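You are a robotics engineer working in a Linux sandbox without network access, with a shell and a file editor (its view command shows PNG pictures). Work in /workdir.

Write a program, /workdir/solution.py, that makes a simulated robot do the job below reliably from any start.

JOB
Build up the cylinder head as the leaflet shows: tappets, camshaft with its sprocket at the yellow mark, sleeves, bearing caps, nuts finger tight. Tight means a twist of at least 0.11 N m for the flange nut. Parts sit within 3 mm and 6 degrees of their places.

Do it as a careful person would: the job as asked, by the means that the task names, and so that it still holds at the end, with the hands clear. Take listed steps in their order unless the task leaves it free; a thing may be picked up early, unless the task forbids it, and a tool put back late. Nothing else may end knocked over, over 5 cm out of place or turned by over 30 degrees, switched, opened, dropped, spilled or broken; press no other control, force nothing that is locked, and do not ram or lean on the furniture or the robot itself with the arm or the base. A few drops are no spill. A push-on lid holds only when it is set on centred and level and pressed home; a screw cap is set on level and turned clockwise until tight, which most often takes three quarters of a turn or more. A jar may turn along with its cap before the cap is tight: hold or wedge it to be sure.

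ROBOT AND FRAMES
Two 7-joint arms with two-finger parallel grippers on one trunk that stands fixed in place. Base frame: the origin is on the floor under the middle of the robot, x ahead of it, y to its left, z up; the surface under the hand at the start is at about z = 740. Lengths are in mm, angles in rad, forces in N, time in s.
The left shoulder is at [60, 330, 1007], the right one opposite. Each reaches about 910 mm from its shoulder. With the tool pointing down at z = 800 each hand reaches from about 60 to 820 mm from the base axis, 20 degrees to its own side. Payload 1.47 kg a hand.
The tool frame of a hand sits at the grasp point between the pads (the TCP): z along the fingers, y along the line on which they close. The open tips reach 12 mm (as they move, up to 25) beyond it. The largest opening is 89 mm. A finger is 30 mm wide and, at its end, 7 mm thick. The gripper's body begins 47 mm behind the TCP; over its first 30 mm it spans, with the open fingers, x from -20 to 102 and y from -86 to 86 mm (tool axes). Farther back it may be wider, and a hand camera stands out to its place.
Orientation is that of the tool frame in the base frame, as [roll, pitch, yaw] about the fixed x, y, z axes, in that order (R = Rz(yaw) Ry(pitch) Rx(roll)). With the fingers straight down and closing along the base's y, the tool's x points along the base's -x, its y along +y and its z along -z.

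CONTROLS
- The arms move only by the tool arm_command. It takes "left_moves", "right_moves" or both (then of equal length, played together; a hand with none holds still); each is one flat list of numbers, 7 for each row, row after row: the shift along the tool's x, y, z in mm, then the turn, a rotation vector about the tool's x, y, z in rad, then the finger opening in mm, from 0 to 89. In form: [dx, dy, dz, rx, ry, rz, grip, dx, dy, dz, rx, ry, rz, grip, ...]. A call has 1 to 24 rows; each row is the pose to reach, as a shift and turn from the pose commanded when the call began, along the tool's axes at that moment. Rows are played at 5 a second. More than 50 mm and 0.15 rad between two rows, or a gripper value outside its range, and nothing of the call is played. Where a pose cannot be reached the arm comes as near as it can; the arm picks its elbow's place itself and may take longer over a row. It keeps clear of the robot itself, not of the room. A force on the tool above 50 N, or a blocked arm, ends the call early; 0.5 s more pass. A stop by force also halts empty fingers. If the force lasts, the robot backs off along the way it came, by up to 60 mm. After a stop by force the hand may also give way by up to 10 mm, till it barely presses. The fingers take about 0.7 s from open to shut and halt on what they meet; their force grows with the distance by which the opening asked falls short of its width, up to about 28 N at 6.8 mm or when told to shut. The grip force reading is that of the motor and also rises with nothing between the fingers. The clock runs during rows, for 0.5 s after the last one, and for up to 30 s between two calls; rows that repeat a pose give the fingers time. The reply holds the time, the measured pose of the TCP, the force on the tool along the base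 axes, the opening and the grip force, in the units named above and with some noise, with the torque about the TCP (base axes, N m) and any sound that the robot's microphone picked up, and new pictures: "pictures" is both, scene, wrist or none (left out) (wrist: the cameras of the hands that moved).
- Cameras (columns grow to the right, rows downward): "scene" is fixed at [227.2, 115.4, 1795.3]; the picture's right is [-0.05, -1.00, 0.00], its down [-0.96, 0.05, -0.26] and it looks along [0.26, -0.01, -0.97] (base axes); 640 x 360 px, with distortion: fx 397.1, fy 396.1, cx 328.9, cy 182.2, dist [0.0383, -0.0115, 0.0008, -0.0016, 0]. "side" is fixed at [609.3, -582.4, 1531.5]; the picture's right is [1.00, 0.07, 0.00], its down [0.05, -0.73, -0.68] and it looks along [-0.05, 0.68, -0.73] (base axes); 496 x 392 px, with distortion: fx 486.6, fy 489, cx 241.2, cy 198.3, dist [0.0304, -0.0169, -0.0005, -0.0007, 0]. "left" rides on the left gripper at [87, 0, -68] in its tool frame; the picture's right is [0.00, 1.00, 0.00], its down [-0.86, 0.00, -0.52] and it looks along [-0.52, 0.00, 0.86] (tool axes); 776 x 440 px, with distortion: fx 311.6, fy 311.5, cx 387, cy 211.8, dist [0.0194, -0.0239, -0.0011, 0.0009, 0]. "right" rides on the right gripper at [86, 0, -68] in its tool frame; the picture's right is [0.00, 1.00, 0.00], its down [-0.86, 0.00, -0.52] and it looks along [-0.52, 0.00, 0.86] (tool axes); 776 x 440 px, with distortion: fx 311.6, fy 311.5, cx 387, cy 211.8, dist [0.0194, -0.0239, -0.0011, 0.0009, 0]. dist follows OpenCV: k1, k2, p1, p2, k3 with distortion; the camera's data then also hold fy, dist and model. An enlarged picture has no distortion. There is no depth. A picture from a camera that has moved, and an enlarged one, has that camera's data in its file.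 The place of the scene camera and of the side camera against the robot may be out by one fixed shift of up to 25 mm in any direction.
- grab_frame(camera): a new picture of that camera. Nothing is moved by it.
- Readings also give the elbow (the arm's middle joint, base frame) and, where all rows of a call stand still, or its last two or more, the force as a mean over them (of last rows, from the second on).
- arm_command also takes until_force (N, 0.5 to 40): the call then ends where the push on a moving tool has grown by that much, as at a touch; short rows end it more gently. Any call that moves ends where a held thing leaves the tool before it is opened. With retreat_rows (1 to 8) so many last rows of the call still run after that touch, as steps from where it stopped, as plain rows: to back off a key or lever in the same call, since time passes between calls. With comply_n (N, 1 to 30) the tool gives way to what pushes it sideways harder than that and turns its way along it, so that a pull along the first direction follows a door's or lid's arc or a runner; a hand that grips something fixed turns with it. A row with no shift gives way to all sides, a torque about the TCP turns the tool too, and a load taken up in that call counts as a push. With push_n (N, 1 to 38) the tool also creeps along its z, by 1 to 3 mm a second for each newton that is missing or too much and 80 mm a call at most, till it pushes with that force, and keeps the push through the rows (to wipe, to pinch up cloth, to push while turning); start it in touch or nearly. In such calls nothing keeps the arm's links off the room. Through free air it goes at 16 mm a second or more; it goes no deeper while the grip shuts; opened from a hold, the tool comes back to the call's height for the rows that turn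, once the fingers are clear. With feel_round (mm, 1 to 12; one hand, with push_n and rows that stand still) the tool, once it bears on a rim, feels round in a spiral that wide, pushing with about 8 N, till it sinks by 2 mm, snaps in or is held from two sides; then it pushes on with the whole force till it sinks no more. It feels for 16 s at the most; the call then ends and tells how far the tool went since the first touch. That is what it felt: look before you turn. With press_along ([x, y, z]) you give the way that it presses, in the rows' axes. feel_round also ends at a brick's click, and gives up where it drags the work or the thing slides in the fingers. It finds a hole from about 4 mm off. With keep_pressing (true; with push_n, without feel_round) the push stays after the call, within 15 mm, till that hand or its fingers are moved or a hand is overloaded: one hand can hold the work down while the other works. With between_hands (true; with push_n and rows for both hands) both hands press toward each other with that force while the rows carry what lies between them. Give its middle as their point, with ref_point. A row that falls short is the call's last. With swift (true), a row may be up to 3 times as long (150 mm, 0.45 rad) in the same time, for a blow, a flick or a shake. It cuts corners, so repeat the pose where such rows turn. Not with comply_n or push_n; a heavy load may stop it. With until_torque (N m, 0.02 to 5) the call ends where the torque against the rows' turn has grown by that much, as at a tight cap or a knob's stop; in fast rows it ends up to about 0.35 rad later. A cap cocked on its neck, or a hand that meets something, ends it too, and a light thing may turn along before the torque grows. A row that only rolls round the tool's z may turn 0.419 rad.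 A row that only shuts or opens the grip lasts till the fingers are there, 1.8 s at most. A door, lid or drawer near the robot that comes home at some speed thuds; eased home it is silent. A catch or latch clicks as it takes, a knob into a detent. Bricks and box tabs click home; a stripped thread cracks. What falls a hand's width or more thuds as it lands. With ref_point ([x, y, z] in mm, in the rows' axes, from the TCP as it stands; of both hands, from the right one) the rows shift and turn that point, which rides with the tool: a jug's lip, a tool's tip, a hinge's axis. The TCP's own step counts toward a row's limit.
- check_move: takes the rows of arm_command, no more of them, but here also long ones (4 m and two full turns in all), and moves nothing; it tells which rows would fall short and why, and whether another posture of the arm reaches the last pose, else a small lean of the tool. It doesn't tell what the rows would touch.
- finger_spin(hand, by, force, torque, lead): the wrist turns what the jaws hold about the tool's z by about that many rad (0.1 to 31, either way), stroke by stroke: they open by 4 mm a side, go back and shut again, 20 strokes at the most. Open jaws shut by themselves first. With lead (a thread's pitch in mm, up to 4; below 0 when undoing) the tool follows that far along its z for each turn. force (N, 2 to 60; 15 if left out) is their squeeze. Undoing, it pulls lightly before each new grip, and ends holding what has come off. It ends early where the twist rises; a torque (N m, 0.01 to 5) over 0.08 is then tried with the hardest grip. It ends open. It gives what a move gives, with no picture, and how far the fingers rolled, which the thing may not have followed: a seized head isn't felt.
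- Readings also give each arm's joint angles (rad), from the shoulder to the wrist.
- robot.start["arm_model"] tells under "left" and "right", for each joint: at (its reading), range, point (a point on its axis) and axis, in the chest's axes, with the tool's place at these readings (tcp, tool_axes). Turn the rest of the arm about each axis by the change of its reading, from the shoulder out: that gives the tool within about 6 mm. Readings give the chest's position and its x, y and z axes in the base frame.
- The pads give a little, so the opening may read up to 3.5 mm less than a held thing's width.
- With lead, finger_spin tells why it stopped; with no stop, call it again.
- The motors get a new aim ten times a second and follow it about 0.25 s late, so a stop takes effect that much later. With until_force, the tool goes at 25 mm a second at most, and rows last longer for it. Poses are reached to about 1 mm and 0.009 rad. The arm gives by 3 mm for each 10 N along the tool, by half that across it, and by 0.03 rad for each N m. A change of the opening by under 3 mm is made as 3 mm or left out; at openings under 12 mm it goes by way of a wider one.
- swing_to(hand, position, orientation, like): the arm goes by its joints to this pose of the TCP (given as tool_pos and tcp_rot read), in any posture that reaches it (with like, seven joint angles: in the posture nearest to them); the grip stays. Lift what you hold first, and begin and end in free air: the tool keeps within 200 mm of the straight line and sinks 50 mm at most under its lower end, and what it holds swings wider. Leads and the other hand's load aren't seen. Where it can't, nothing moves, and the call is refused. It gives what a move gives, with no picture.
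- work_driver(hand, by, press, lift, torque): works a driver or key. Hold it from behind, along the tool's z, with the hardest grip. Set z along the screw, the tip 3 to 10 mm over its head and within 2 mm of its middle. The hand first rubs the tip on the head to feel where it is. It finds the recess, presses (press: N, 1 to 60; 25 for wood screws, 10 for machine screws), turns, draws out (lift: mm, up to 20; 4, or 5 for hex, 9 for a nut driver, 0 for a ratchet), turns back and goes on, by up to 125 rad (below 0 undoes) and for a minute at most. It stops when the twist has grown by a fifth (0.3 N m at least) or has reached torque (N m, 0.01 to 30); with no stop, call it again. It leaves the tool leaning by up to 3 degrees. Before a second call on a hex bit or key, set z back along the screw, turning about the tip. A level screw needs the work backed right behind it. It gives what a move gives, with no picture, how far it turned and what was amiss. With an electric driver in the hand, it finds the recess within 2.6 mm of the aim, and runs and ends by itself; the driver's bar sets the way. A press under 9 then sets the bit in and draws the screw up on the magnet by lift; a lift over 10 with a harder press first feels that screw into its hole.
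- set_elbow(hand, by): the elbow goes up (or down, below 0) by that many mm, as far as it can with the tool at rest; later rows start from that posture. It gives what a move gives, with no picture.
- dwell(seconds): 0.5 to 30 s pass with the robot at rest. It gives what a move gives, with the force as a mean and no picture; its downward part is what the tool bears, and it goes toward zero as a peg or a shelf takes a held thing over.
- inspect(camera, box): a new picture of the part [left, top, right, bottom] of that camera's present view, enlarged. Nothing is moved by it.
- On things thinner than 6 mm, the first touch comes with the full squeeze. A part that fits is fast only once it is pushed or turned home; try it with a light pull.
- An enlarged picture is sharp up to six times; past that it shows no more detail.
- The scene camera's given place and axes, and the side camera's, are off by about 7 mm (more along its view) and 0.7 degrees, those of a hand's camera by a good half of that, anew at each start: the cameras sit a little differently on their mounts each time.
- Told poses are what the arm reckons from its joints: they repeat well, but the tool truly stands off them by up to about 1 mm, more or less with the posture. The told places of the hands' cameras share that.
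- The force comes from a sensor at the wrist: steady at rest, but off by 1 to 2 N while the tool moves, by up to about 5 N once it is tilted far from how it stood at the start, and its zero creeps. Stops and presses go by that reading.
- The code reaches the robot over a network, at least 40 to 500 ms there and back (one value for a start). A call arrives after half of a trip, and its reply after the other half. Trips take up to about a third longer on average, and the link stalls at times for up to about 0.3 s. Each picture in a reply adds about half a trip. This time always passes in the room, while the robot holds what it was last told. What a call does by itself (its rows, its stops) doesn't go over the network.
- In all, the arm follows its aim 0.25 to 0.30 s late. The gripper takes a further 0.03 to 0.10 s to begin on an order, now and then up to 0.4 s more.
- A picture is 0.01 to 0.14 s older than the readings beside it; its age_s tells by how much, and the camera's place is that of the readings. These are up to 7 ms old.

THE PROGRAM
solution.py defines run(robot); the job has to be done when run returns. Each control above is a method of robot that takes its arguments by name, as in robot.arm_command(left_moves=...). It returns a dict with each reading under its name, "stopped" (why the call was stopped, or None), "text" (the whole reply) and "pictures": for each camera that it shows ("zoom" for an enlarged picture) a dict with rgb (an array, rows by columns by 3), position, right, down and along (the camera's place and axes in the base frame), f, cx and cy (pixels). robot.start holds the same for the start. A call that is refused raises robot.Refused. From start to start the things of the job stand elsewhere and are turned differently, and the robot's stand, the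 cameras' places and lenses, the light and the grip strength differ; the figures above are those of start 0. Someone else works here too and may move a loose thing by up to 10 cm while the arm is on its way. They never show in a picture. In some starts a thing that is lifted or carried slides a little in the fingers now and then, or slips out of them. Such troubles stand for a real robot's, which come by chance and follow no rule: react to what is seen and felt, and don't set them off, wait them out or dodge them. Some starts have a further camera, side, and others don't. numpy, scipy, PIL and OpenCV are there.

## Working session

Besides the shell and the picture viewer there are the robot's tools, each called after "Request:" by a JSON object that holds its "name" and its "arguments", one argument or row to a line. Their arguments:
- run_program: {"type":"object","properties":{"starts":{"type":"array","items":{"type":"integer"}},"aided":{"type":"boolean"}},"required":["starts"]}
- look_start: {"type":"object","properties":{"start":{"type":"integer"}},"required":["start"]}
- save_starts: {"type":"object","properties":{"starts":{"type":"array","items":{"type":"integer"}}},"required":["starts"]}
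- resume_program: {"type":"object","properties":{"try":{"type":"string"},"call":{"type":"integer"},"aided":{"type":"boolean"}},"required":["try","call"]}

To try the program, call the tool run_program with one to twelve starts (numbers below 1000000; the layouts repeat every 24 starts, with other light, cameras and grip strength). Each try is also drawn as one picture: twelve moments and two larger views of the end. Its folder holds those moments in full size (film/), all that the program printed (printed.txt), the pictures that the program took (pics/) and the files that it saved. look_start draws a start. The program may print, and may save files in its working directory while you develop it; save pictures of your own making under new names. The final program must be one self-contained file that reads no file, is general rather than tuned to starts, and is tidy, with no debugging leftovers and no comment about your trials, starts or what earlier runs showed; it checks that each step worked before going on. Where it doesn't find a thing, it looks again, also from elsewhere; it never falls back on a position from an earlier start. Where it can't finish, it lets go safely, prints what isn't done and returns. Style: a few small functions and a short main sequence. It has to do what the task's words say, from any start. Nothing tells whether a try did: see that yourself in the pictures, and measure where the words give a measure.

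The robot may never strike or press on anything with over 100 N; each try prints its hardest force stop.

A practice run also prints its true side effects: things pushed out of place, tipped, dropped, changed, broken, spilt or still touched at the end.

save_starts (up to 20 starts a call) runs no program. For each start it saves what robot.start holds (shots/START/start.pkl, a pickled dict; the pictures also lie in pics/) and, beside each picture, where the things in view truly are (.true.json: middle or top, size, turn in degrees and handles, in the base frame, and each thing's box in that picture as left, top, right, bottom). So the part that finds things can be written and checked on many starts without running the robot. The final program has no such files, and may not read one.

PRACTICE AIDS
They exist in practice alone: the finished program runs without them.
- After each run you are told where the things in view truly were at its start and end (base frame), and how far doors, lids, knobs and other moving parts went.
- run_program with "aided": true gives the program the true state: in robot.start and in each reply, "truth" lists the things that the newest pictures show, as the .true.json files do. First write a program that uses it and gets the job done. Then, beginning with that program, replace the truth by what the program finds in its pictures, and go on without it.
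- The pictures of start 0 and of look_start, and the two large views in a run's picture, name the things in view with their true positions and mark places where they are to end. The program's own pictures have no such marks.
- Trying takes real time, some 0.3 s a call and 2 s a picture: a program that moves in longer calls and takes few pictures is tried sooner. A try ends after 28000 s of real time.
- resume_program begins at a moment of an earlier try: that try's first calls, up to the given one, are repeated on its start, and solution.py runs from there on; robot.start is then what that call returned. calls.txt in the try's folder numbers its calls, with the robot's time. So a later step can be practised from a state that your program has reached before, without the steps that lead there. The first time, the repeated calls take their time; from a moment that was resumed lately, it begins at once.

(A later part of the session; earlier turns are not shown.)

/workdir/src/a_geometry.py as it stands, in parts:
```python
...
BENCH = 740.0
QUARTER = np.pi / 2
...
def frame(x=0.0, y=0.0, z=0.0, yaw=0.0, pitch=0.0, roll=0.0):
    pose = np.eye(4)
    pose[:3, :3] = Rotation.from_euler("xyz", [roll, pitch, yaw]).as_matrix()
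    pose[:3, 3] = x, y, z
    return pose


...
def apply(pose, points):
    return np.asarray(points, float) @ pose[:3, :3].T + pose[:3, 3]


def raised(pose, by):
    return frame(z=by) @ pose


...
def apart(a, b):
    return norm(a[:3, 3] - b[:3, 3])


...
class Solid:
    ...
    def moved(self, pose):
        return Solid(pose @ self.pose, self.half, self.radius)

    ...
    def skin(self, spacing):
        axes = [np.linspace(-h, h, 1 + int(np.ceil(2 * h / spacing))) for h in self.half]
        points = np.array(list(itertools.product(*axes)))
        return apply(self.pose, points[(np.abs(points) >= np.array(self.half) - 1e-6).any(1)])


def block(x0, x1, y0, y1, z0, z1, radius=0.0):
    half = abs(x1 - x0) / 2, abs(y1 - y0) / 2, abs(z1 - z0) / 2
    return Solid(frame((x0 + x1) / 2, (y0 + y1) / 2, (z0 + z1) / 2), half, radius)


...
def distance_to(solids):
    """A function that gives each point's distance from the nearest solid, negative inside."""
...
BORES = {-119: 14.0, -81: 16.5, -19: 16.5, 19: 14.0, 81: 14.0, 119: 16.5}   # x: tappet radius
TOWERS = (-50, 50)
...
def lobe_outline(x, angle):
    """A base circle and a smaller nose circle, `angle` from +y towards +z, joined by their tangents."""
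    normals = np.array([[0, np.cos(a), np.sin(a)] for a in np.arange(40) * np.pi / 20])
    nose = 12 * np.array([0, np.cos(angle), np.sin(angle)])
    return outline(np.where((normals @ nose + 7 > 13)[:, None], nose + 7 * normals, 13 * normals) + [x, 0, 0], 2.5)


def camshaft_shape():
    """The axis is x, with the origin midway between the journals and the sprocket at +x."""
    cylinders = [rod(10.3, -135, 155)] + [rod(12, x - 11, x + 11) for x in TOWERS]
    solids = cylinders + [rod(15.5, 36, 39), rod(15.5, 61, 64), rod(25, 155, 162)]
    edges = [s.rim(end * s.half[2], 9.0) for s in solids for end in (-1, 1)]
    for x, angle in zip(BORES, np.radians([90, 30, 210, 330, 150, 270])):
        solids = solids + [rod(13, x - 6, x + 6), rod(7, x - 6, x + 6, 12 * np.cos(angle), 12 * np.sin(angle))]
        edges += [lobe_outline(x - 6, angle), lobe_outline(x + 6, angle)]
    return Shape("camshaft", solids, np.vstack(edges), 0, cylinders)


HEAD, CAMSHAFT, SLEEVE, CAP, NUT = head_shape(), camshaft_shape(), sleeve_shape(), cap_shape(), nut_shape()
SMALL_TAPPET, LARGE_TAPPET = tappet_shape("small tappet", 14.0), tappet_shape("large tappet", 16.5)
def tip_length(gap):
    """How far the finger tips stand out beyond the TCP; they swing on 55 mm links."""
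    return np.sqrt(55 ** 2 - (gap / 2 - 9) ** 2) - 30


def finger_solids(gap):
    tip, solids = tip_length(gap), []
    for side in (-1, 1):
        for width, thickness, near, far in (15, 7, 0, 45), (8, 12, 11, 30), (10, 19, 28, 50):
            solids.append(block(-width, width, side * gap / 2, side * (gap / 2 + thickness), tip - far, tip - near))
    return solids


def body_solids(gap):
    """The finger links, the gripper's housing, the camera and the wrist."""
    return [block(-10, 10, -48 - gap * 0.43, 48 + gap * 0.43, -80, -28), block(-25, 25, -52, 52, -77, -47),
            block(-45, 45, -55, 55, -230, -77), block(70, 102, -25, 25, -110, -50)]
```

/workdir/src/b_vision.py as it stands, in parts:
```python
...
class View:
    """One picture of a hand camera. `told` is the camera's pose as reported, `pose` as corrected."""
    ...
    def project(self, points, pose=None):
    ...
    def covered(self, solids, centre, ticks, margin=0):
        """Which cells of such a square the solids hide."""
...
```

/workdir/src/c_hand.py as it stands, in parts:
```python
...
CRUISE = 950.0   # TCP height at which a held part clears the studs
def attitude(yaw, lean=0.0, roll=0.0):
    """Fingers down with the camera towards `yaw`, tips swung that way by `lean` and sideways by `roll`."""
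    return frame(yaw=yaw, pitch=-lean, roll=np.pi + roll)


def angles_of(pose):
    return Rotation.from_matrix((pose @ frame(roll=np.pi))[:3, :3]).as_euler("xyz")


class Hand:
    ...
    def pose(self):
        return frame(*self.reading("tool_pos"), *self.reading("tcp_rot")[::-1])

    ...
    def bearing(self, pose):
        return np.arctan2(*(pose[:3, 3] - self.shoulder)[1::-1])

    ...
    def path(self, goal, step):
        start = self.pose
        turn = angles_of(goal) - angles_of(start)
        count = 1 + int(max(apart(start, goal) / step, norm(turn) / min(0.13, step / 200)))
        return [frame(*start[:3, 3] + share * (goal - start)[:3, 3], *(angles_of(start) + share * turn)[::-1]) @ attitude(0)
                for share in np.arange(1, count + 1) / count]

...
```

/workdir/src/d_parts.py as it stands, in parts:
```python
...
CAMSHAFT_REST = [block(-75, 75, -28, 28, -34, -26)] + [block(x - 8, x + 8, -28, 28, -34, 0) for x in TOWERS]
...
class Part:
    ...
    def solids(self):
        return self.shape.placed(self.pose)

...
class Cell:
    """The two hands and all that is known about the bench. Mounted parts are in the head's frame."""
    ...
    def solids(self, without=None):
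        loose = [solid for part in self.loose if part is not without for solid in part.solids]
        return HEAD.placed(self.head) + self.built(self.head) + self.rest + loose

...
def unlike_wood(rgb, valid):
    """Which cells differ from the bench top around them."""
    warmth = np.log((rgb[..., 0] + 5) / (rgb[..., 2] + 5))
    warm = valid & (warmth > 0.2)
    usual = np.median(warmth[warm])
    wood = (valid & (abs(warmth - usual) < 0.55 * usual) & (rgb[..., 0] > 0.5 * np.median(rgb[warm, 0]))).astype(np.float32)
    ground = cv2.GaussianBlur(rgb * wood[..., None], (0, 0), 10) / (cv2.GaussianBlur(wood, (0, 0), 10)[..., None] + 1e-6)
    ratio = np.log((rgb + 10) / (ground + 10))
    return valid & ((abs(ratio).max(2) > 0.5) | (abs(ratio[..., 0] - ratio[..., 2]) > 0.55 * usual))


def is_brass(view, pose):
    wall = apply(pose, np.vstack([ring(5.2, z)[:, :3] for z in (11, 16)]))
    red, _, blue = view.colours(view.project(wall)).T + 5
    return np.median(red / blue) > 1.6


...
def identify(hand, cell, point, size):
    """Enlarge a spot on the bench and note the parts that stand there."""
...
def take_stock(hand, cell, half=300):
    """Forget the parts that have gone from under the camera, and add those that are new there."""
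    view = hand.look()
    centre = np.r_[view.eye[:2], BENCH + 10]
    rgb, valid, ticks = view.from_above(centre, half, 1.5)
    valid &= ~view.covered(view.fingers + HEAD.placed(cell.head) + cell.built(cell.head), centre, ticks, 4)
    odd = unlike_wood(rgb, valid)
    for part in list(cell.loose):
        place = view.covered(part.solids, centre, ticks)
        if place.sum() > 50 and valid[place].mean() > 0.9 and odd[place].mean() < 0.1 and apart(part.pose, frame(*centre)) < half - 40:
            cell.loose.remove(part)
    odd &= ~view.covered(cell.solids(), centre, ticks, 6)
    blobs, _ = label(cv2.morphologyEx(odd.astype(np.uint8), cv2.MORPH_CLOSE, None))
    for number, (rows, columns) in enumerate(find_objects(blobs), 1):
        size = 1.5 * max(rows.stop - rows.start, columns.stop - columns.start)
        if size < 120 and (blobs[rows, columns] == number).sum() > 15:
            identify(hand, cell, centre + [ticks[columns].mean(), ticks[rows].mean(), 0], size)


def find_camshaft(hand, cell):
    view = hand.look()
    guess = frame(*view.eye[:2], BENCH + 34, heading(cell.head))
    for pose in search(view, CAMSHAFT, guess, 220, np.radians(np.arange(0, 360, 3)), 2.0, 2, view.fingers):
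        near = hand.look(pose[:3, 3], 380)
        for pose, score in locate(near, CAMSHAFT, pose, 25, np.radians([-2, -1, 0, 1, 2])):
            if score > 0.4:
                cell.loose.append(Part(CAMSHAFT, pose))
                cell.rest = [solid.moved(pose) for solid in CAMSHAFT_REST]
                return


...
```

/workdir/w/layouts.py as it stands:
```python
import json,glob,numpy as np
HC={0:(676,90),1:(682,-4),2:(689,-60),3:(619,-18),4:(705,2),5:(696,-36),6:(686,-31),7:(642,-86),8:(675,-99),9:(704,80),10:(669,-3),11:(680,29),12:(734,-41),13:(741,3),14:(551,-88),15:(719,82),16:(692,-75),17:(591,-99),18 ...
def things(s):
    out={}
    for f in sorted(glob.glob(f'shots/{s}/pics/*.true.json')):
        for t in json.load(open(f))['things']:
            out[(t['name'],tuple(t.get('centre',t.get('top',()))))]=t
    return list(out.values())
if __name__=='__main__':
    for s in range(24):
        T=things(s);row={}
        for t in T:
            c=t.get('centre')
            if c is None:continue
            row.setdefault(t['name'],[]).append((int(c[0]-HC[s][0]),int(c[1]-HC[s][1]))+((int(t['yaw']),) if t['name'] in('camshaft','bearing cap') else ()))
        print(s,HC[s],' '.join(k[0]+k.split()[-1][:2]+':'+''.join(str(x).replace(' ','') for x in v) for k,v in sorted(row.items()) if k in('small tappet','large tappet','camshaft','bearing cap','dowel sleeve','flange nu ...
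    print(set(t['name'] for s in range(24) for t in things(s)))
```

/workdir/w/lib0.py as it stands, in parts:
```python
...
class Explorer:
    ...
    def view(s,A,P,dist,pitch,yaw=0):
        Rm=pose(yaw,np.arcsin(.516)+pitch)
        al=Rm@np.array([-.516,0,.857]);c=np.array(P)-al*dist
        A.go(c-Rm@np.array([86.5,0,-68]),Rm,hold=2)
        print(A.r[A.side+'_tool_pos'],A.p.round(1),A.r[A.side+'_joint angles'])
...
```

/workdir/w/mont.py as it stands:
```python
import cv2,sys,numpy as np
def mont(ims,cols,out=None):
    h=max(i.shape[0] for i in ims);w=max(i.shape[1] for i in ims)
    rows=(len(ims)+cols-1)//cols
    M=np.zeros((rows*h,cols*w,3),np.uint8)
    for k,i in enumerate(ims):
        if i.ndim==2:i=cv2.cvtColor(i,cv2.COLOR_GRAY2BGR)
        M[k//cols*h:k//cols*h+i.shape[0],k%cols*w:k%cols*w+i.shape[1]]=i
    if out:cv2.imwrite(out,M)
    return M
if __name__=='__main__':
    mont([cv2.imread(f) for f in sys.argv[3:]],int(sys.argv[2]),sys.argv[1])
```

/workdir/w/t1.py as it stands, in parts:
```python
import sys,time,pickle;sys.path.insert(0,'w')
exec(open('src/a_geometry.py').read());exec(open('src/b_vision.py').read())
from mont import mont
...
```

```bash
cd /workdir && python3 - <<'E'
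s=open('src/a_geometry.py').read()
s=s.replace("[90, 30, 210, 330, 150, 270]","[266, 26, 146, 26, 146, 266]")
open('src/a_geometry.py','w').write(s)
s=open('src/d_parts.py').read()
s=s.replace('''    """Which cells differ from the bench top around them."""''','''    """Which cells show bare wood, and which differ clearly from the wood around them."""''')
s=s.replace("    return valid & ((abs(ratio).max(2) > 0.5)","    return wood > 0, valid & ((abs(ratio).max(2) > 0.5)")
s=s.replace("    odd = unlike_wood(rgb, valid)","    wood, odd = unlike_wood(rgb, valid)")
old=s[s.index("    odd &= ~view.covered(cell.solids()"):s.index("def find_camshaft")]
new='''    known = view.covered(cell.solids(), centre, ticks, 6)
    for rows, columns in islands(odd & ~known, wood & ~known):
        size = max(np.ptp(ticks[rows]), np.ptp(ticks[columns]))
        identify(hand, cell, centre + [ticks[columns].mean(), ticks[rows].mean(), 0], size)


'''
s=s.replace(old,new)
s=s.replace('''def is_brass(''','''def islands(odd, wood):
    """The boxes of the small odd patches that have mostly wood around them."""
    patches, _ = label(cv2.morphologyEx(odd.astype(np.uint8), cv2.MORPH_CLOSE, None))
    for number, box in enumerate(find_objects(patches), 1):
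        patch = (patches == number).astype(np.uint8)
        if patch.sum() > 20 and all(0 < side.start and side.stop < min(len(odd), side.start + 80) for side in box):
            shore = cv2.dilate(patch, None, iterations=7) > cv2.dilate(patch, None, iterations=2)
            if wood[shore].mean() > 0.62:
                yield box


def is_brass(''')
open('src/d_parts.py','w').write(s)
E
cat > src/e_plan.py <<'E'

# ---------------------------------------------------------------- choosing how to hold a part

LEANS = np.radians([0, 10, 18, 25, 31, 37, 43])
ALL_ROUND = np.radians(np.arange(0, 360, 10))
STROKE = np.pi / 3   # a nut is turned on by one flat at a time


@dataclass
class Grasp:
    pose: np.ndarray   # of the tool, in the part's frame
    width: float
    cost: float


@dataclass
class Handling:
    """How a kind of part is held, and how it goes onto its seat."""
    grasps: list
    pick_turns: list     # turns about the upright that leave the part the same
    seat_turns: list     # the same for its seat
    entry: float         # height above the seat at which it first meets the head
    drops: list          # heights above the seat at which it may be let go


def pinches(width, height, along, yaws=(0.0,), cost=0.0):
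    """Grasps that have the point `along` the edge of the finger tips at `height` on the part's axis."""
    return [Grasp(frame(z=height) @ attitude(yaw, lean) @ frame(-along * min(1, lean / 0.3), 0, -tip_length(width)),
                  width, cost + 12 * abs(lean - 0.15)) for yaw in yaws for lean in LEANS]


def lobe_grasps():
    """Across the lobe that is nearest to the camshaft's balance point, leaning round the shaft."""
    grasps, lobe = [], lobe_outline(0, np.radians(26))[:, :3]
    for yaw, lean in itertools.product((0, np.pi), LEANS):
        tool = frame(18, roll=lean) @ attitude(yaw)
        across = lobe @ tool[:3, 1]
        width = np.ptp(across)
        grasps.append(Grasp(tool @ frame(0, across.min() + width / 2, 14 - tip_length(width)), width, 12 * abs(lean - 0.15)))
    return grasps


HANDLING = {
    SMALL_TAPPET: Handling(pinches(28, 16, -4), ALL_ROUND, ALL_ROUND, 20, [0, 2, 4, 6, 8]),
    LARGE_TAPPET: Handling(pinches(33, 16, -4), ALL_ROUND, ALL_ROUND, 20, [0, 2, 4, 6, 8]),
    CAMSHAFT: Handling(lobe_grasps(), [0], [0], 16, [0]),
    SLEEVE: Handling(pinches(12, 7, -8), ALL_ROUND, ALL_ROUND, 38, [0, 4, 8, 12, 16, 20]),
    CAP: Handling(pinches(19.7, 11, 0, (QUARTER, -QUARTER)) + pinches(71.7, 8, -4, (0, np.pi), 15), [0], [0], 30, [0, 2, 4, 6, 8, 10]),
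    NUT: Handling(pinches(13, 4.5, -10), np.arange(6) * STROKE, ALL_ROUND, 9, [0]),
}
SEAT_HEIGHTS = {SMALL_TAPPET: 58, LARGE_TAPPET: 58, CAMSHAFT: 110, SLEEVE: 102, CAP: 110, NUT: 130}


@lru_cache
def gripper_points(gap):
    """Points on the fingers and on the rest of the gripper, with the room that each needs."""
    fingers = np.vstack([solid.skin(4.0) for solid in finger_solids(gap)])
    body = np.vstack([solid.skin(13.0) for solid in body_solids(gap)])
    return np.vstack([fingers, body]), np.r_[np.full(len(fingers), 1.0), np.full(len(body), 7.0)]


def room_near(cell, pose, without=None):
    """A function that tells how much room is to spare around the gripper, for tool poses near `pose`."""
    x, y, _ = apply(inv(cell.head), pose[:3, 3])
    leaflet = block(-400, 400, 0, 400, -100, 0).moved(cell.head @ frame(y=max(90, y + 25), roll=1.0))
    near = [s for s in cell.solids(without) if distance_to([s])(pose[None, :3, 3])[0] < 130]
    distance = distance_to(near + [leaflet, block(-2000, 2000, -2000, 2000, 0, BENCH)])

    def room(tool, *gaps):
        return min((distance(apply(tool, points)) - needs).min() for points, needs in map(gripper_points, gaps))

    return room


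def strain(hand, tool):
    """A cost for working at this pose and coming down to it from above; infinite out of reach."""
    comfort = min(hand.comfort(tool), hand.comfort(raised(tool, CRUISE - tool[2, 3])))
    twist = abs(angles_of(tool)[2] - hand.bearing(tool))
    return np.inf if comfort < 0 else 20 * np.exp(-comfort / 15) + twist ** 2


def crowding(room):
    return np.inf if room < 0 else 15 * np.exp(-room / 2)


def cheapest(options, extra):
    """Of (cost, choice) pairs, the one that is cheapest with the slowly computed `extra(choice)` added."""
    best = np.inf, None
    for cost, choice in sorted(options, key=lambda option: option[0]):
        if cost < best[0]:
            more, result = extra(choice)
            if cost + more < best[0]:
                best = cost + more, result
    return best


@dataclass
class Plan:
    hand: Hand
    part: Part
    grasp: Grasp
    start: np.ndarray   # the part's pose, turned so that the grasp fits it
    goal: np.ndarray    # the same at its seat
    drop: float


def plan_move(cell, part, goal):
    """The easiest way to carry the part to the pose `goal` in one grasp, as (cost, plan)."""
    handling = HANDLING[part.shape]
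    sweep = [frame(yaw=a) for a in ((0, -STROKE / 2, -STROKE) if part.shape is NUT else (0,))]
    room_here, room_there = room_near(cell, part.pose, part), room_near(cell, goal, part)

    def picking(hand, grasp):
        starts = [part.pose @ frame(yaw=turn) for turn in handling.pick_turns]
        return cheapest([(strain(hand, start @ grasp.pose), start) for start in starts],
                        lambda start: (crowding(room_here(start @ grasp.pose, grasp.width + 1, grasp.width + 11)), start))

    def letting_go(grasp, seat):
        return cheapest([(drop / 2, drop) for drop in handling.drops], lambda drop: (max(
            crowding(room_there(raised(seat, drop) @ turn @ grasp.pose, grasp.width + 1, grasp.width + 7)) for turn in sweep), (seat, drop)))

    def placing(hand, grasp):
        seats = [goal @ frame(yaw=turn) for turn in handling.seat_turns]
        return cheapest([(max(strain(hand, seat @ turn @ grasp.pose) for turn in sweep), seat) for seat in seats],
                        lambda seat: letting_go(grasp, seat))

    def carrying(choice):
        first, start = picking(*choice)
        second, end = placing(*choice) if start is not None else (np.inf, None)
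        return first + second, end and Plan(choice[0], part, choice[1], start, *end)

    return cheapest([(grasp.cost, (hand, grasp)) for hand in cell.hands for grasp in handling.grasps], carrying)
E
cat > w/plan1.py <<'E'
import sys,time,pickle,glob;sys.path.insert(0,'w')
for f in sorted(glob.glob('src/[a-z]_*.py')):exec(open(f).read())
import layouts
np.set_printoptions(precision=1,suppress=True,linewidth=170)
NAME={'small tappet':SMALL_TAPPET,'large tappet':LARGE_TAPPET,'dowel sleeve':SLEEVE,'bearing cap':CAP,'flange nut':NUT,'camshaft':CAMSHAFT}
class R:pass
def make(s):
    r=R();r.start=pickle.load(open(f'shots/{s}/start.pkl','rb'));c=Cell(r)
    for t in layouts.things(s):
        if t['name'] in NAME:
            p=frame(*t['centre'][:2],BENCH,np.radians(t['yaw']))
            if t['name']=='camshaft':p=p@frame(-15.5,0,34);c.rest=[x.moved(p) for x in CAMSHAFT_REST];yaw=t['yaw']
            if t['name']=='flange nut':p=p@frame(yaw=np.pi/6)
            c.loose.append(Part(NAME[t['name']],p))
    c.head=frame(*layouts.HC[s],BENCH,np.radians(-90+(yaw+90)*.6));return c
def seats():
    S=[(SMALL_TAPPET if r<15 else LARGE_TAPPET,x,0) for x,r in BORES.items()]+[(CAMSHAFT,0,0)]+[(SLEEVE,x,-26) for x in TOWERS]+[(CAP,x,0) for x in TOWERS]+[(NUT,x,y) for x in TOWERS for y in(-26,26)]
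    return [Part(sh,frame(x,y,SEAT_HEIGHTS[sh])) for sh,x,y in S]
if __name__=='__main__':
  for s in map(int,sys.argv[1:]):
    c=make(s);row=[];t=time.time()
    for seat in seats():
        opts=[plan_move(c,p,c.head@seat.pose) for p in c.loose if p.shape is seat.shape];cost,pl=min(opts,key=lambda o:o[0])
        if pl is None:row.append(seat.shape.name[:3]+':NONE');c.loose.remove([p for p in c.loose if p.shape is seat.shape][0])
        else:
            a,b=[np.degrees(angles_of(x@pl.grasp.pose)) for x in(pl.start,pl.goal)];c.loose.remove(pl.part)
            row.append(f"{seat.shape.name[:2]}:{pl.hand.side[0]}{max(abs(a[:2])):.0f}/{a[2]:.0f}>{b[2]:.0f}d{pl.drop}c{cost:.0f}")
        c.mounted.append(seat)
    print(s,' '.join(row),'t%.0f'%(time.time()-t),flush=True)
E
(python3 w/plan1.py 0 22 12 > w/o1.txt &  python3 w/plan1.py 20 21 14 > w/o2.txt; wait); cat w/o1.txt w/o2.txt
```

```text
0 sm:l0/-26>2d8c9 la:l0/-41>-88d8c10 la:l10/-15>-88d8c12 sm:l10/94>-88d8c15 sm:r18/-8>92d8c21 la:r10/-25>72d8c14 ca:l10/-87>-88d0c7 sl:l0/-4>2d12c17 sl:l18/-108>2d12c23 be:l0/-31>2d8c9 bea:NONE nu:l18/-20>32d0c16 nu:l18/-27>22d0c21 nu:r10/61>62d0c16 nu:r25/95>62d0c23 t57
22 sm:l18/50>-32d8c20 lar:NONE lar:NONE sma:NONE sma:NONE la:r18/100>58d8c23 ca:r25/86>88d0c36 sl:l25/-95>-2d8c22 sl:r25/77>-12d12c23 be:l18/7>-2d6c31 bea:NONE nu:r31/84>58d0c29 nu:r37/-77>58d0c44 nu:r18/-12>48d0c19 nu:r31/66>48d0c34 t25
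12 sm:l18/-87>-35d8c16 lar:NONE la:r25/-83>85d8c42 sma:NONE sm:r18/-26>85d8c22 la:r10/-64>65d8c15 ca:r18/82>85d0c13 sl:l18/54>-5d8c19 sl:l25/69>-35d12c24 be:r31/6>-5d8c25 be:l31/-59>-5d10c35 nu:l18/-36>5d0c19 nu:r31/-71>55d0c31 nu:r10/-65>55d0c16 nut:NONE t31
20 sm:r0/68>50d8c8 la:l0/-62>-90d8c9 la:l0/-65>-90d8c9 sm:r0/62>90d8c10 sm:r0/53>90d8c11 la:l10/-96>-60d8c9 ca:l10/-90>-90d0c6 sl:r0/72>0d12c17 sl:r10/58>-10d16c21 be:r18/16>0d6c14 be:r10/-61>90d0c26 nu:l0/-48>-10d0c11 nu:r0/-20>60d0c18 nut:NONE nut:NONE t75
21 sm:l10/-106>-41d8c16 lar:NONE lar:NONE sma:NONE sma:NONE la:r18/-71>59d8c21 ca:r18/88>89d0c28 sl:l18/-85>-1d8c18 sl:r18/62>-1d12c21 be:l37/-74>-91d0c51 bea:NONE nu:l25/-33>19d0c24 nu:r37/47>59d0c49 nu:r18/-28>59d0c18 nu:r31/58>59d0c37 t32
14 sm:r0/55>46d8c8 la:l0/-46>-94d8c9 la:l0/-67>-94d8c9 sm:r0/54>86d8c10 sm:r0/58>86d8c12 la:r0/41>66d8c12 ca:l10/-96>-94d0c6 sl:r0/55>-4d12c16 sl:r10/50>-4d16c19 be:r10/8>-4d6c8 be:l18/59>-4d10c14 nu:r0/25>66d0c14 nu:r0/-15>56d0c15 nu:r0/-110>56d0c19 nut:NONE t79
```

```bash
cd /workdir && python3 - <<'E'
s=open('src/e_plan.py').read()
old=s[s.index("@lru_cache"):s.index("def strain")]
new='''@lru_cache
def gripper_points(shut, wide):
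    """Points on the fingers, as they sweep between two openings, and on the rest of the gripper."""
    fingers = [solid.skin(4.5) for solid in finger_solids(shut)[::3] + finger_solids(wide)]
    return np.vstack(fingers), np.vstack([solid.skin(13.0) for solid in body_solids(wide)])


def crowding_near(cell, pose, without):
    """A function that gives the cost of a tool pose near `pose`: infinite where the gripper would touch.

    What lies farther out than the part is not mapped (the leaflet slopes up behind), so reaching over it costs too."""
    x, y, _ = apply(inv(cell.head), pose[:3, 3])
    beyond = distance_to([block(-900, 900, 0, 500, -500, 0).moved(cell.head @ frame(y=max(90, y + 25), roll=1.0)),
                          block(max(300, x + 40), 900, 0, 500, 0, 200).moved(cell.head)])
    solids = cell.solids(without) + [block(-2000, 2000, -2000, 2000, 0, BENCH)]
    close, near = (distance_to([s for s in solids if distance_to([s])(pose[None, :3, 3])[0] < reach or s is solids[-1]])
                   for reach in (75, 150))

    def crowding(tool, shut, wide):
        fingers, body = (apply(tool, points) for points in gripper_points(shut, wide))
        room = close(fingers).min() - 1
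        room = min(room, near(body).min() - 7) if room > 0 else room
        return np.inf if room < 0 else 15 * np.exp(-room / 2) + max(0, -beyond(body).min())

    return crowding


'''
s=s.replace(old,new)
s=s.replace('''def crowding(room):
    return np.inf if room < 0 else 15 * np.exp(-room / 2)


''','')
s=s.replace("room_here, room_there = room_near(cell, part.pose, part), room_near(cell, goal, part)","here, there = crowding_near(cell, part.pose, part), crowding_near(cell, goal, part)")
s=s.replace("(crowding(room_here(start @ grasp.pose, grasp.width + 1, grasp.width + 11)), start)","(here(start @ grasp.pose, grasp.width + 1, grasp.width + 11), start)")
s=s.replace("crowding(room_there(raised(seat, drop) @ turn @ grasp.pose, grasp.width + 1, grasp.width + 7))","there(raised(seat, drop) @ turn @ grasp.pose, grasp.width + 1, grasp.width + 7)")
s=s.replace("Handling(pinches(28, 16, -4),","Handling(pinches(28, 17, -4) + pinches(28, 18, 6, cost=3),")
s=s.replace("Handling(pinches(33, 16, -4),","Handling(pinches(33, 17, -4) + pinches(33, 18, 6, cost=3),")
s=s.replace("{SMALL_TAPPET: 58, LARGE_TAPPET: 58","{SMALL_TAPPET: 60, LARGE_TAPPET: 60").replace("[0, 2, 4, 6, 8]),","[2, 5, 8]),")
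open('src/e_plan.py','w').write(s)
s=open('w/plan1.py').read()
s=s.replace("opts=[plan_move(c,p,c.head@seat.pose) for p in c.loose if p.shape is seat.shape];cost,pl=min(opts,key=lambda o:o[0])","""for p in sorted([p for p in c.loose if p.shape is seat.shape],key=lambda p:apart(p.pose,c.head@seat.pose)):
            cost,pl=plan_move(c,p,c.head@seat.pose)
            if pl:break""")
open('w/plan1.py','w').write(s)
E
(python3 w/plan1.py 22 12 13 9 > w/o1.txt &  python3 w/plan1.py 20 21 15 4 > w/o2.txt; wait); cat w/o1.txt w/o2.txt
```

```text
22 sm:l18/53>-32d8c15 la:l43/34>-82d8c34 lar:NONE sma:NONE sm:r37/-55>78d8c25 la:r25/100>58d8c15 cam:NONE sl:l25/-95>-2d8c22 sl:r25/77>-12d12c23 be:l18/7>-2d8c31 bea:NONE nu:r31/66>58d0c78 nu:r37/84>58d0c43 nu:r18/-77>48d0c19 nu:r25/-12>48d0c60 t9
12 sm:l18/-87>-35d8c11 la:l37/40>-85d8c27 la:r18/116>75d8c31 sma:NONE sm:r18/-26>65d8c17 la:r18/-83>65d8c12 ca:r18/82>85d0c17 sl:l18/54>-5d8c19 sl:l25/69>-35d12c24 be:l31/-59>-5d8c30 be:r31/6>-5d10c36 nu:r18/-65>55d0c23 nu:l31/-96>5d0c30 nu:r10/-11>55d0c17 nut:NONE t8
13 sm:l18/-96>-32d8c11 la:l37/39>-82d8c25 lar:NONE sma:NONE sm:r18/-40>68d8c20 la:r18/-75>48d8c15 ca:r18/87>88d0c26 sl:l18/-96>-2d8c19 sl:l25/-88>-42d12c24 be:l18/-13>-2d8c15 bea:NONE nu:r25/80>58d0c26 nu:r31/-36>58d0c65 nu:r18/120>58d0c20 nut:NONE t9
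9 sm:l0/-21>4d5c9 la:l0/-31>-86d5c12 la:l10/-1>-86d5c14 sm:l25/55>-86d8c17 sm:r18/-20>74d8c20 la:r18/-50>54d8c14 ca:l10/-84>-86d0c8 sl:l0/-11>4d12c18 sl:l18/-96>4d12c22 be:l10/104>4d6c13 be:l18/-115>4d10c17 nu:r25/116>64d0c48 nu:r37/-82>64d0c42 nu:r25/-31>44d0c46 nut:NONE t9
20 sm:r0/53>50d5c8 la:l0/-65>-90d5c8 la:l0/-62>-90d5c7 sm:r0/62>90d5c9 sm:r0/68>90d5c8 la:l10/-96>-70d8c6 ca:l10/-90>-90d0c7 sl:r10/58>10d12c18 sl:r0/72>40d16c18 be:r10/-61>90d0c26 be:r10/16>0d10c12 nu:r10/9>70d0c25 nu:r10/109>60d0c16 nu:l0/-48>-20d0c10 nu:r0/-20>60d0c17 t14
21 sm:l18/-112>-41d8c12 la:l37/45>-81d8c25 lar:NONE sma:NONE sm:r18/-36>69d8c22 la:r18/-71>49d8c15 ca:r18/88>89d0c32 sl:l18/-85>-1d8c18 sl:r18/62>39d12c20 be:l37/-74>-91d0c51 bea:NONE nu:r31/58>59d0c37 nu:r37/-73>59d0c61 nu:r18/-28>59d0c36 nu:r31/-93>59d0c31 t10
15 sm:l10/76>-42d8c10 la:l10/46>-82d5c17 la:l10/-67>-92d5c28 sm:l25/39>-92d8c23 sm:r18/76>68d8c19 la:r18/-68>68d8c14 ca:l10/-94>-92d0c13 sl:l10/71>-12d12c19 sl:l18/-103>-2d12c22 be:l10/38>-92d0c34 be:l10/4>-2d10c20 nu:r31/57>68d0c78 nu:l18/-19>18d0c18 nu:r18/24>58d0c43 nut:NONE t10
4 sm:l10/-116>-36d8c9 la:l10/30>-76d5c14 la:r18/104>84d8c28 sm:l25/64>-86d8c23 sm:r18/-18>74d8c17 la:r18/-69>74d8c14 ca:r10/96>94d0c16 sl:r18/39>4d8c19 sl:r18/55>4d12c23 be:l18/-13>-86d0c31 be:l25/-114>4d10c22 nu:r18/102>64d0c19 nu:r25/-2>64d0c44 nu:r18/-15>54d0c36 nu:r18/117>54d0c23 t11
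```

```bash
cd /workdir && cat w/m2.py && python3 - <<'E'
import pickle,sys,cv2,numpy as np
sys.path.insert(0,'w');from mont import mont
O=pickle.load(open('runs/006_start14/out.pkl','rb'))
print({k:(v if not isinstance(v,np.ndarray) or v.size<10 else v.shape) for k,v in O['g0'].items()})
mont([O[k]['rgb'][:,:,::-1].copy() for k in('g0','g0_0','g1','g1_0','g2','g2_0','g3','g3_0')],2,'w/a.png')
E
grep -n "g0\|'g'" -n runs/006_start14/solution.py | head; tail -12 runs/006_start14/solution.py | cut -c1-260
```

```text
import sys;sys.path.insert(0,'w')
from lib0 import *
from mont import mont
cal=np.array([4.73,-.55,-3.8,-1.38,.47,-1.34])
def fix(p):
    p=dict(p);tp,tR=p['tool'];W=Rot.from_rotvec(tR@cal[3:]/300).as_matrix();p['position']=p['position']+tR@cal[:3]
    for k in('right','down','along'):p[k]=W@p[k]
    return p
def ortho(pics,c,yaw,w,h,s,step=10):
    U,V=np.meshgrid(np.arange(-w,w,s),np.arange(h,-h,-s));P=np.c_[U.ravel(),V.ravel(),0*U.ravel()]@Rz(np.radians(yaw)).T+c
    out=np.zeros((*U.shape,3),np.uint8)
    for p in pics:
        uv=project(p,P).astype(np.float32).reshape(*U.shape,2);im=cv2.remap(p['rgb'][:,:,::-1],uv,None,cv2.INTER_LINEAR)
        m=(uv>1).all(2)&(uv<[774,438]).all(2);out[m]=im[m]
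    for u in range(-int(w/step)*step,int(w)+1,step):
        x=int((u+w)/s);cv2.line(out,(x,0),(x,25),(0,255,0));cv2.putText(out,str(u),(x-10,38),0,.35,(0,255,0))
    for v in range(-int(h/step)*step,int(h)+1,step):
        y=int((h-v)/s);cv2.line(out,(0,y),(15,y),(0,255,0));cv2.putText(out,str(v),(18,y+3),0,.35,(0,255,0))
    return out
if __name__=='__main__':
  O=pickle.load(open('runs/006_start14/out.pkl','rb'));O5=pickle.load(open('runs/005_start14/out.pkl','rb'))
  a=ortho([fix(O[f'c0_{i}']) for i in range(3)],[420,-81,774],-96,160,35,.2)
  b=ortho([fix(O5['n0_0'])],[453,-315,751.5],0,12,12,.06,2)
  c=ortho([O['b0_0']],[481,143,760],8,45,18,.09,5)
  d=ortho([O['s0_0']],[511,187,756],0,12,12,.12,2)
  M=np.zeros((760,1610,3),np.uint8);M[:a.shape[0],:a.shape[1]]=a;M[355:355+b.shape[0],:b.shape[1]]=b;M[355:355+c.shape[0],402:402+c.shape[1]]=c;M[355:355+d.shape[0],1405:1405+d.shape[1]]=d
  cv2.imwrite('w/a.png',M)
{'position': array([ 449.6, -141.5, 1161.8]), 'right': array([ 1.0e+00, -6.6e-03,  1.0e-04]), 'down': array([-0.0034, -0.5443, -0.8389]), 'along': array([ 0.0055,  0.8388, -0.5443]), 'f': 311.6, 'cx': 387.0, 'cy': 211.8, 'fy': 311.5, 'dist': array([ 0.0194, -0.0239, -0.0011,  0.0009,  0.    ]), 'model': 'radial', 'age_s': 0.121, 'rgb': (440, 776, 3), 'tool': (array([ 450.1,  -76.6, 1073.4]), array([[-0.00118688,  0.99997185,  0.00740836],
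       [ 0.03276896, -0.00736549,  0.99943581],
       [ 0.99946225,  0.00142897, -0.0327593 ]])), 'side': 'right'}
116:      E.view(R,[450,110,1000],300,1.0,1.57);E.snap('g0',R);E.snap('g0_0',R,[450,110,975],200);E.snap('g0l',L)
      E.view(R,[453,-315,746],200,-.7);E.snap('n',R);E.snap('n_0',R,[453,-315,746]);E.snap('n_1',R,[334,-233,754])
      R.go([400,-450,1080],pose(0,0))
      print(R.r['right_joint angles'])
      for k,(pitch,yaw) in enumerate([(-.1,0),(-.9,-1.3),(-.8,0)]):
        E.view(L,[481,143,750],220,pitch,yaw);E.snap(f'b{k}',L);E.snap(f'b{k}_0',L,[481,143,750],200);E.snap(f's{k}_0',L,[511,187,750])
      # fingers seen by the other hand
      L.go([450,110,960],pose(0,0),grip=30)
      E.view(R,[450,110,1000],300,1.0,1.57);E.snap('g0',R);E.snap('g0_0',R,[450,110,975],200);E.snap('g0l',L)
      L.go(R=pose(1.57,0));E.snap('g1',R);E.snap('g1_0',R,[450,110,975],200)
      L.go(grip=89,hold=4);E.snap('g2',R);E.snap('g2_0',R,[450,110,975],200)
      L.go(grip=0,hold=6);E.snap('g3',R);E.snap('g3_0',R,[450,110,975],200);E.snap('g3l',L);print(L.r['text'])
    finally:E.save()
```

View /workdir/w/a.png

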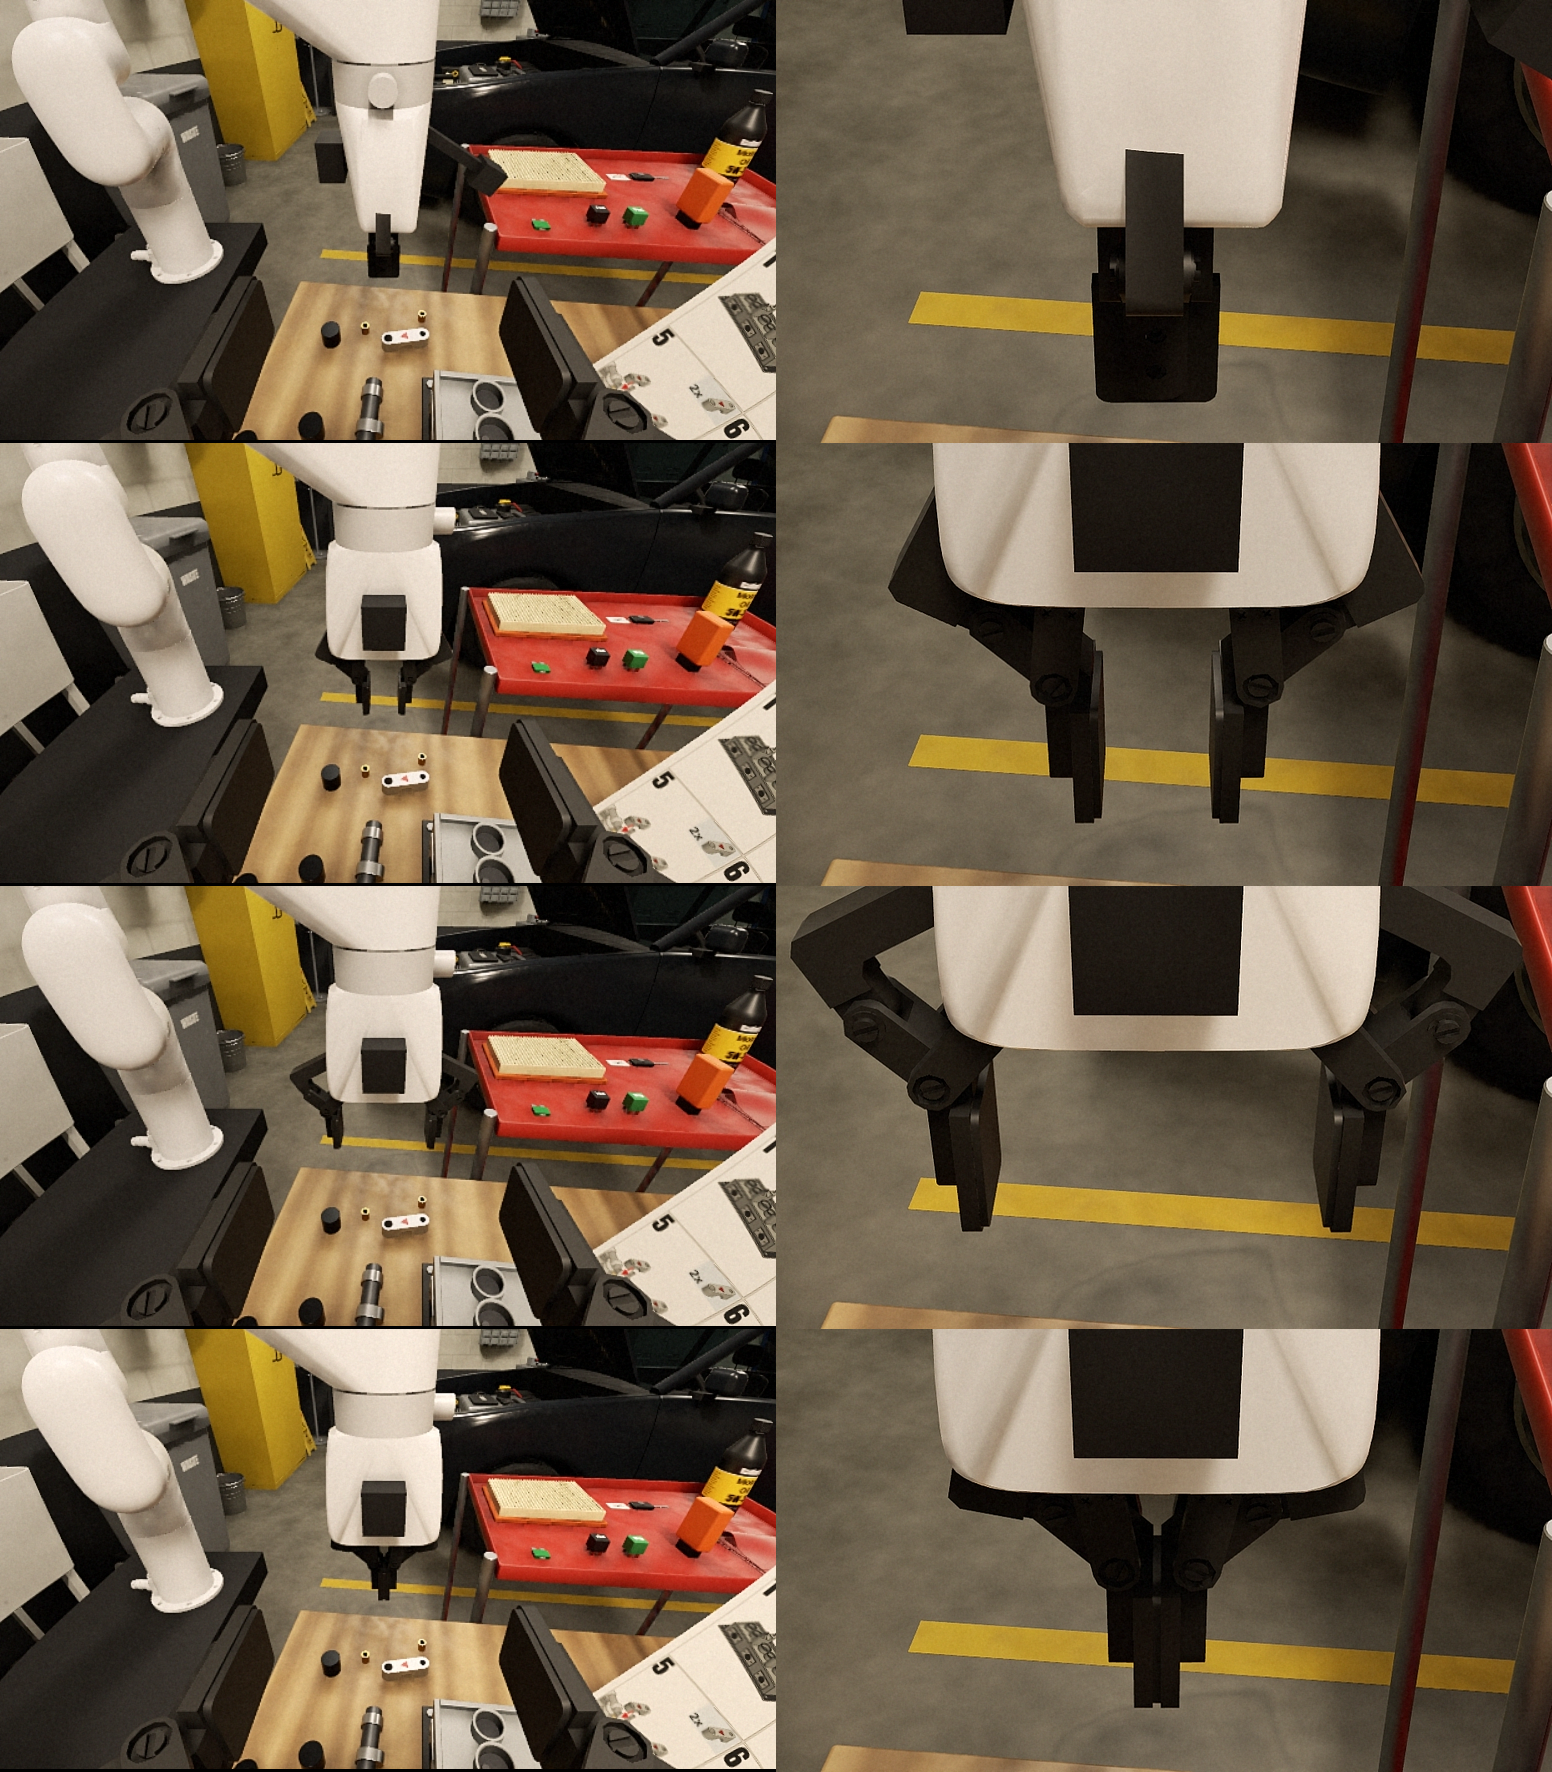

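```bash
cd /workdir && cat > w/m4.py <<'E'
exec(open('w/t1.py').read().split("if __name__")[0])
O=pickle.load(open('runs/006_start14/out.pkl','rb'))
corr_t=np.array([4.73,-.55,-3.8]);ims=[]
def att(y):return frame(yaw=y,roll=np.pi)
for n,yaw,axis in[('g0',0,0),('g0_0',0,0),('g1',1.57,1),('g1_0',1.57,1)]:
    p=dict(O[n]);tp,tR=p['tool'];W=Rotation.from_rotvec(tR@np.array([-1.38,.47,-1.34])/300).as_matrix();p['position']=p['position']+tR@corr_t
    for k in('right','down','along'):p[k]=W@p[k]
    v=View(p,np.eye(4));T=frame(450,110,960)@att(yaw)
    s=.3 if '_' in n else .5
    a,z=np.meshgrid(np.arange(-110,130,s) if '_' not in n else np.arange(-72,72,s),np.arange(-230,40,s) if '_' not in n else np.arange(-110,40,s));P=np.zeros((a.size,3));P[:,axis]=a.ravel();P[:,2]=z.ravel()
    im=cv2.remap(p['rgb'][:,:,::-1],v.project(apply(T,P)).reshape(*a.shape,2).astype(np.float32),None,cv2.INTER_LINEAR)
    im=(255*(im/255.)**.6).astype(np.uint8)
    for t in range(-220,130,10):
        i=int((t-a[0,0])/s);j=int((t-z[0,0])/s)
        if t%20==0:cv2.putText(im,str(t),(i-10,12),0,.35,(0,255,0));cv2.putText(im,str(t),(0,j+4),0,.35,(0,255,0))
        for u in range(-220,130,10):cv2.circle(im,(i,int((u-z[0,0])/s)),1,(0,0,255) if t%20==0==u%20 else (255,100,0),-1)
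    ims.append(im)
mont(ims,2,'w/a.png')
E
python3 w/m4.py
```

```text
(no output)
```

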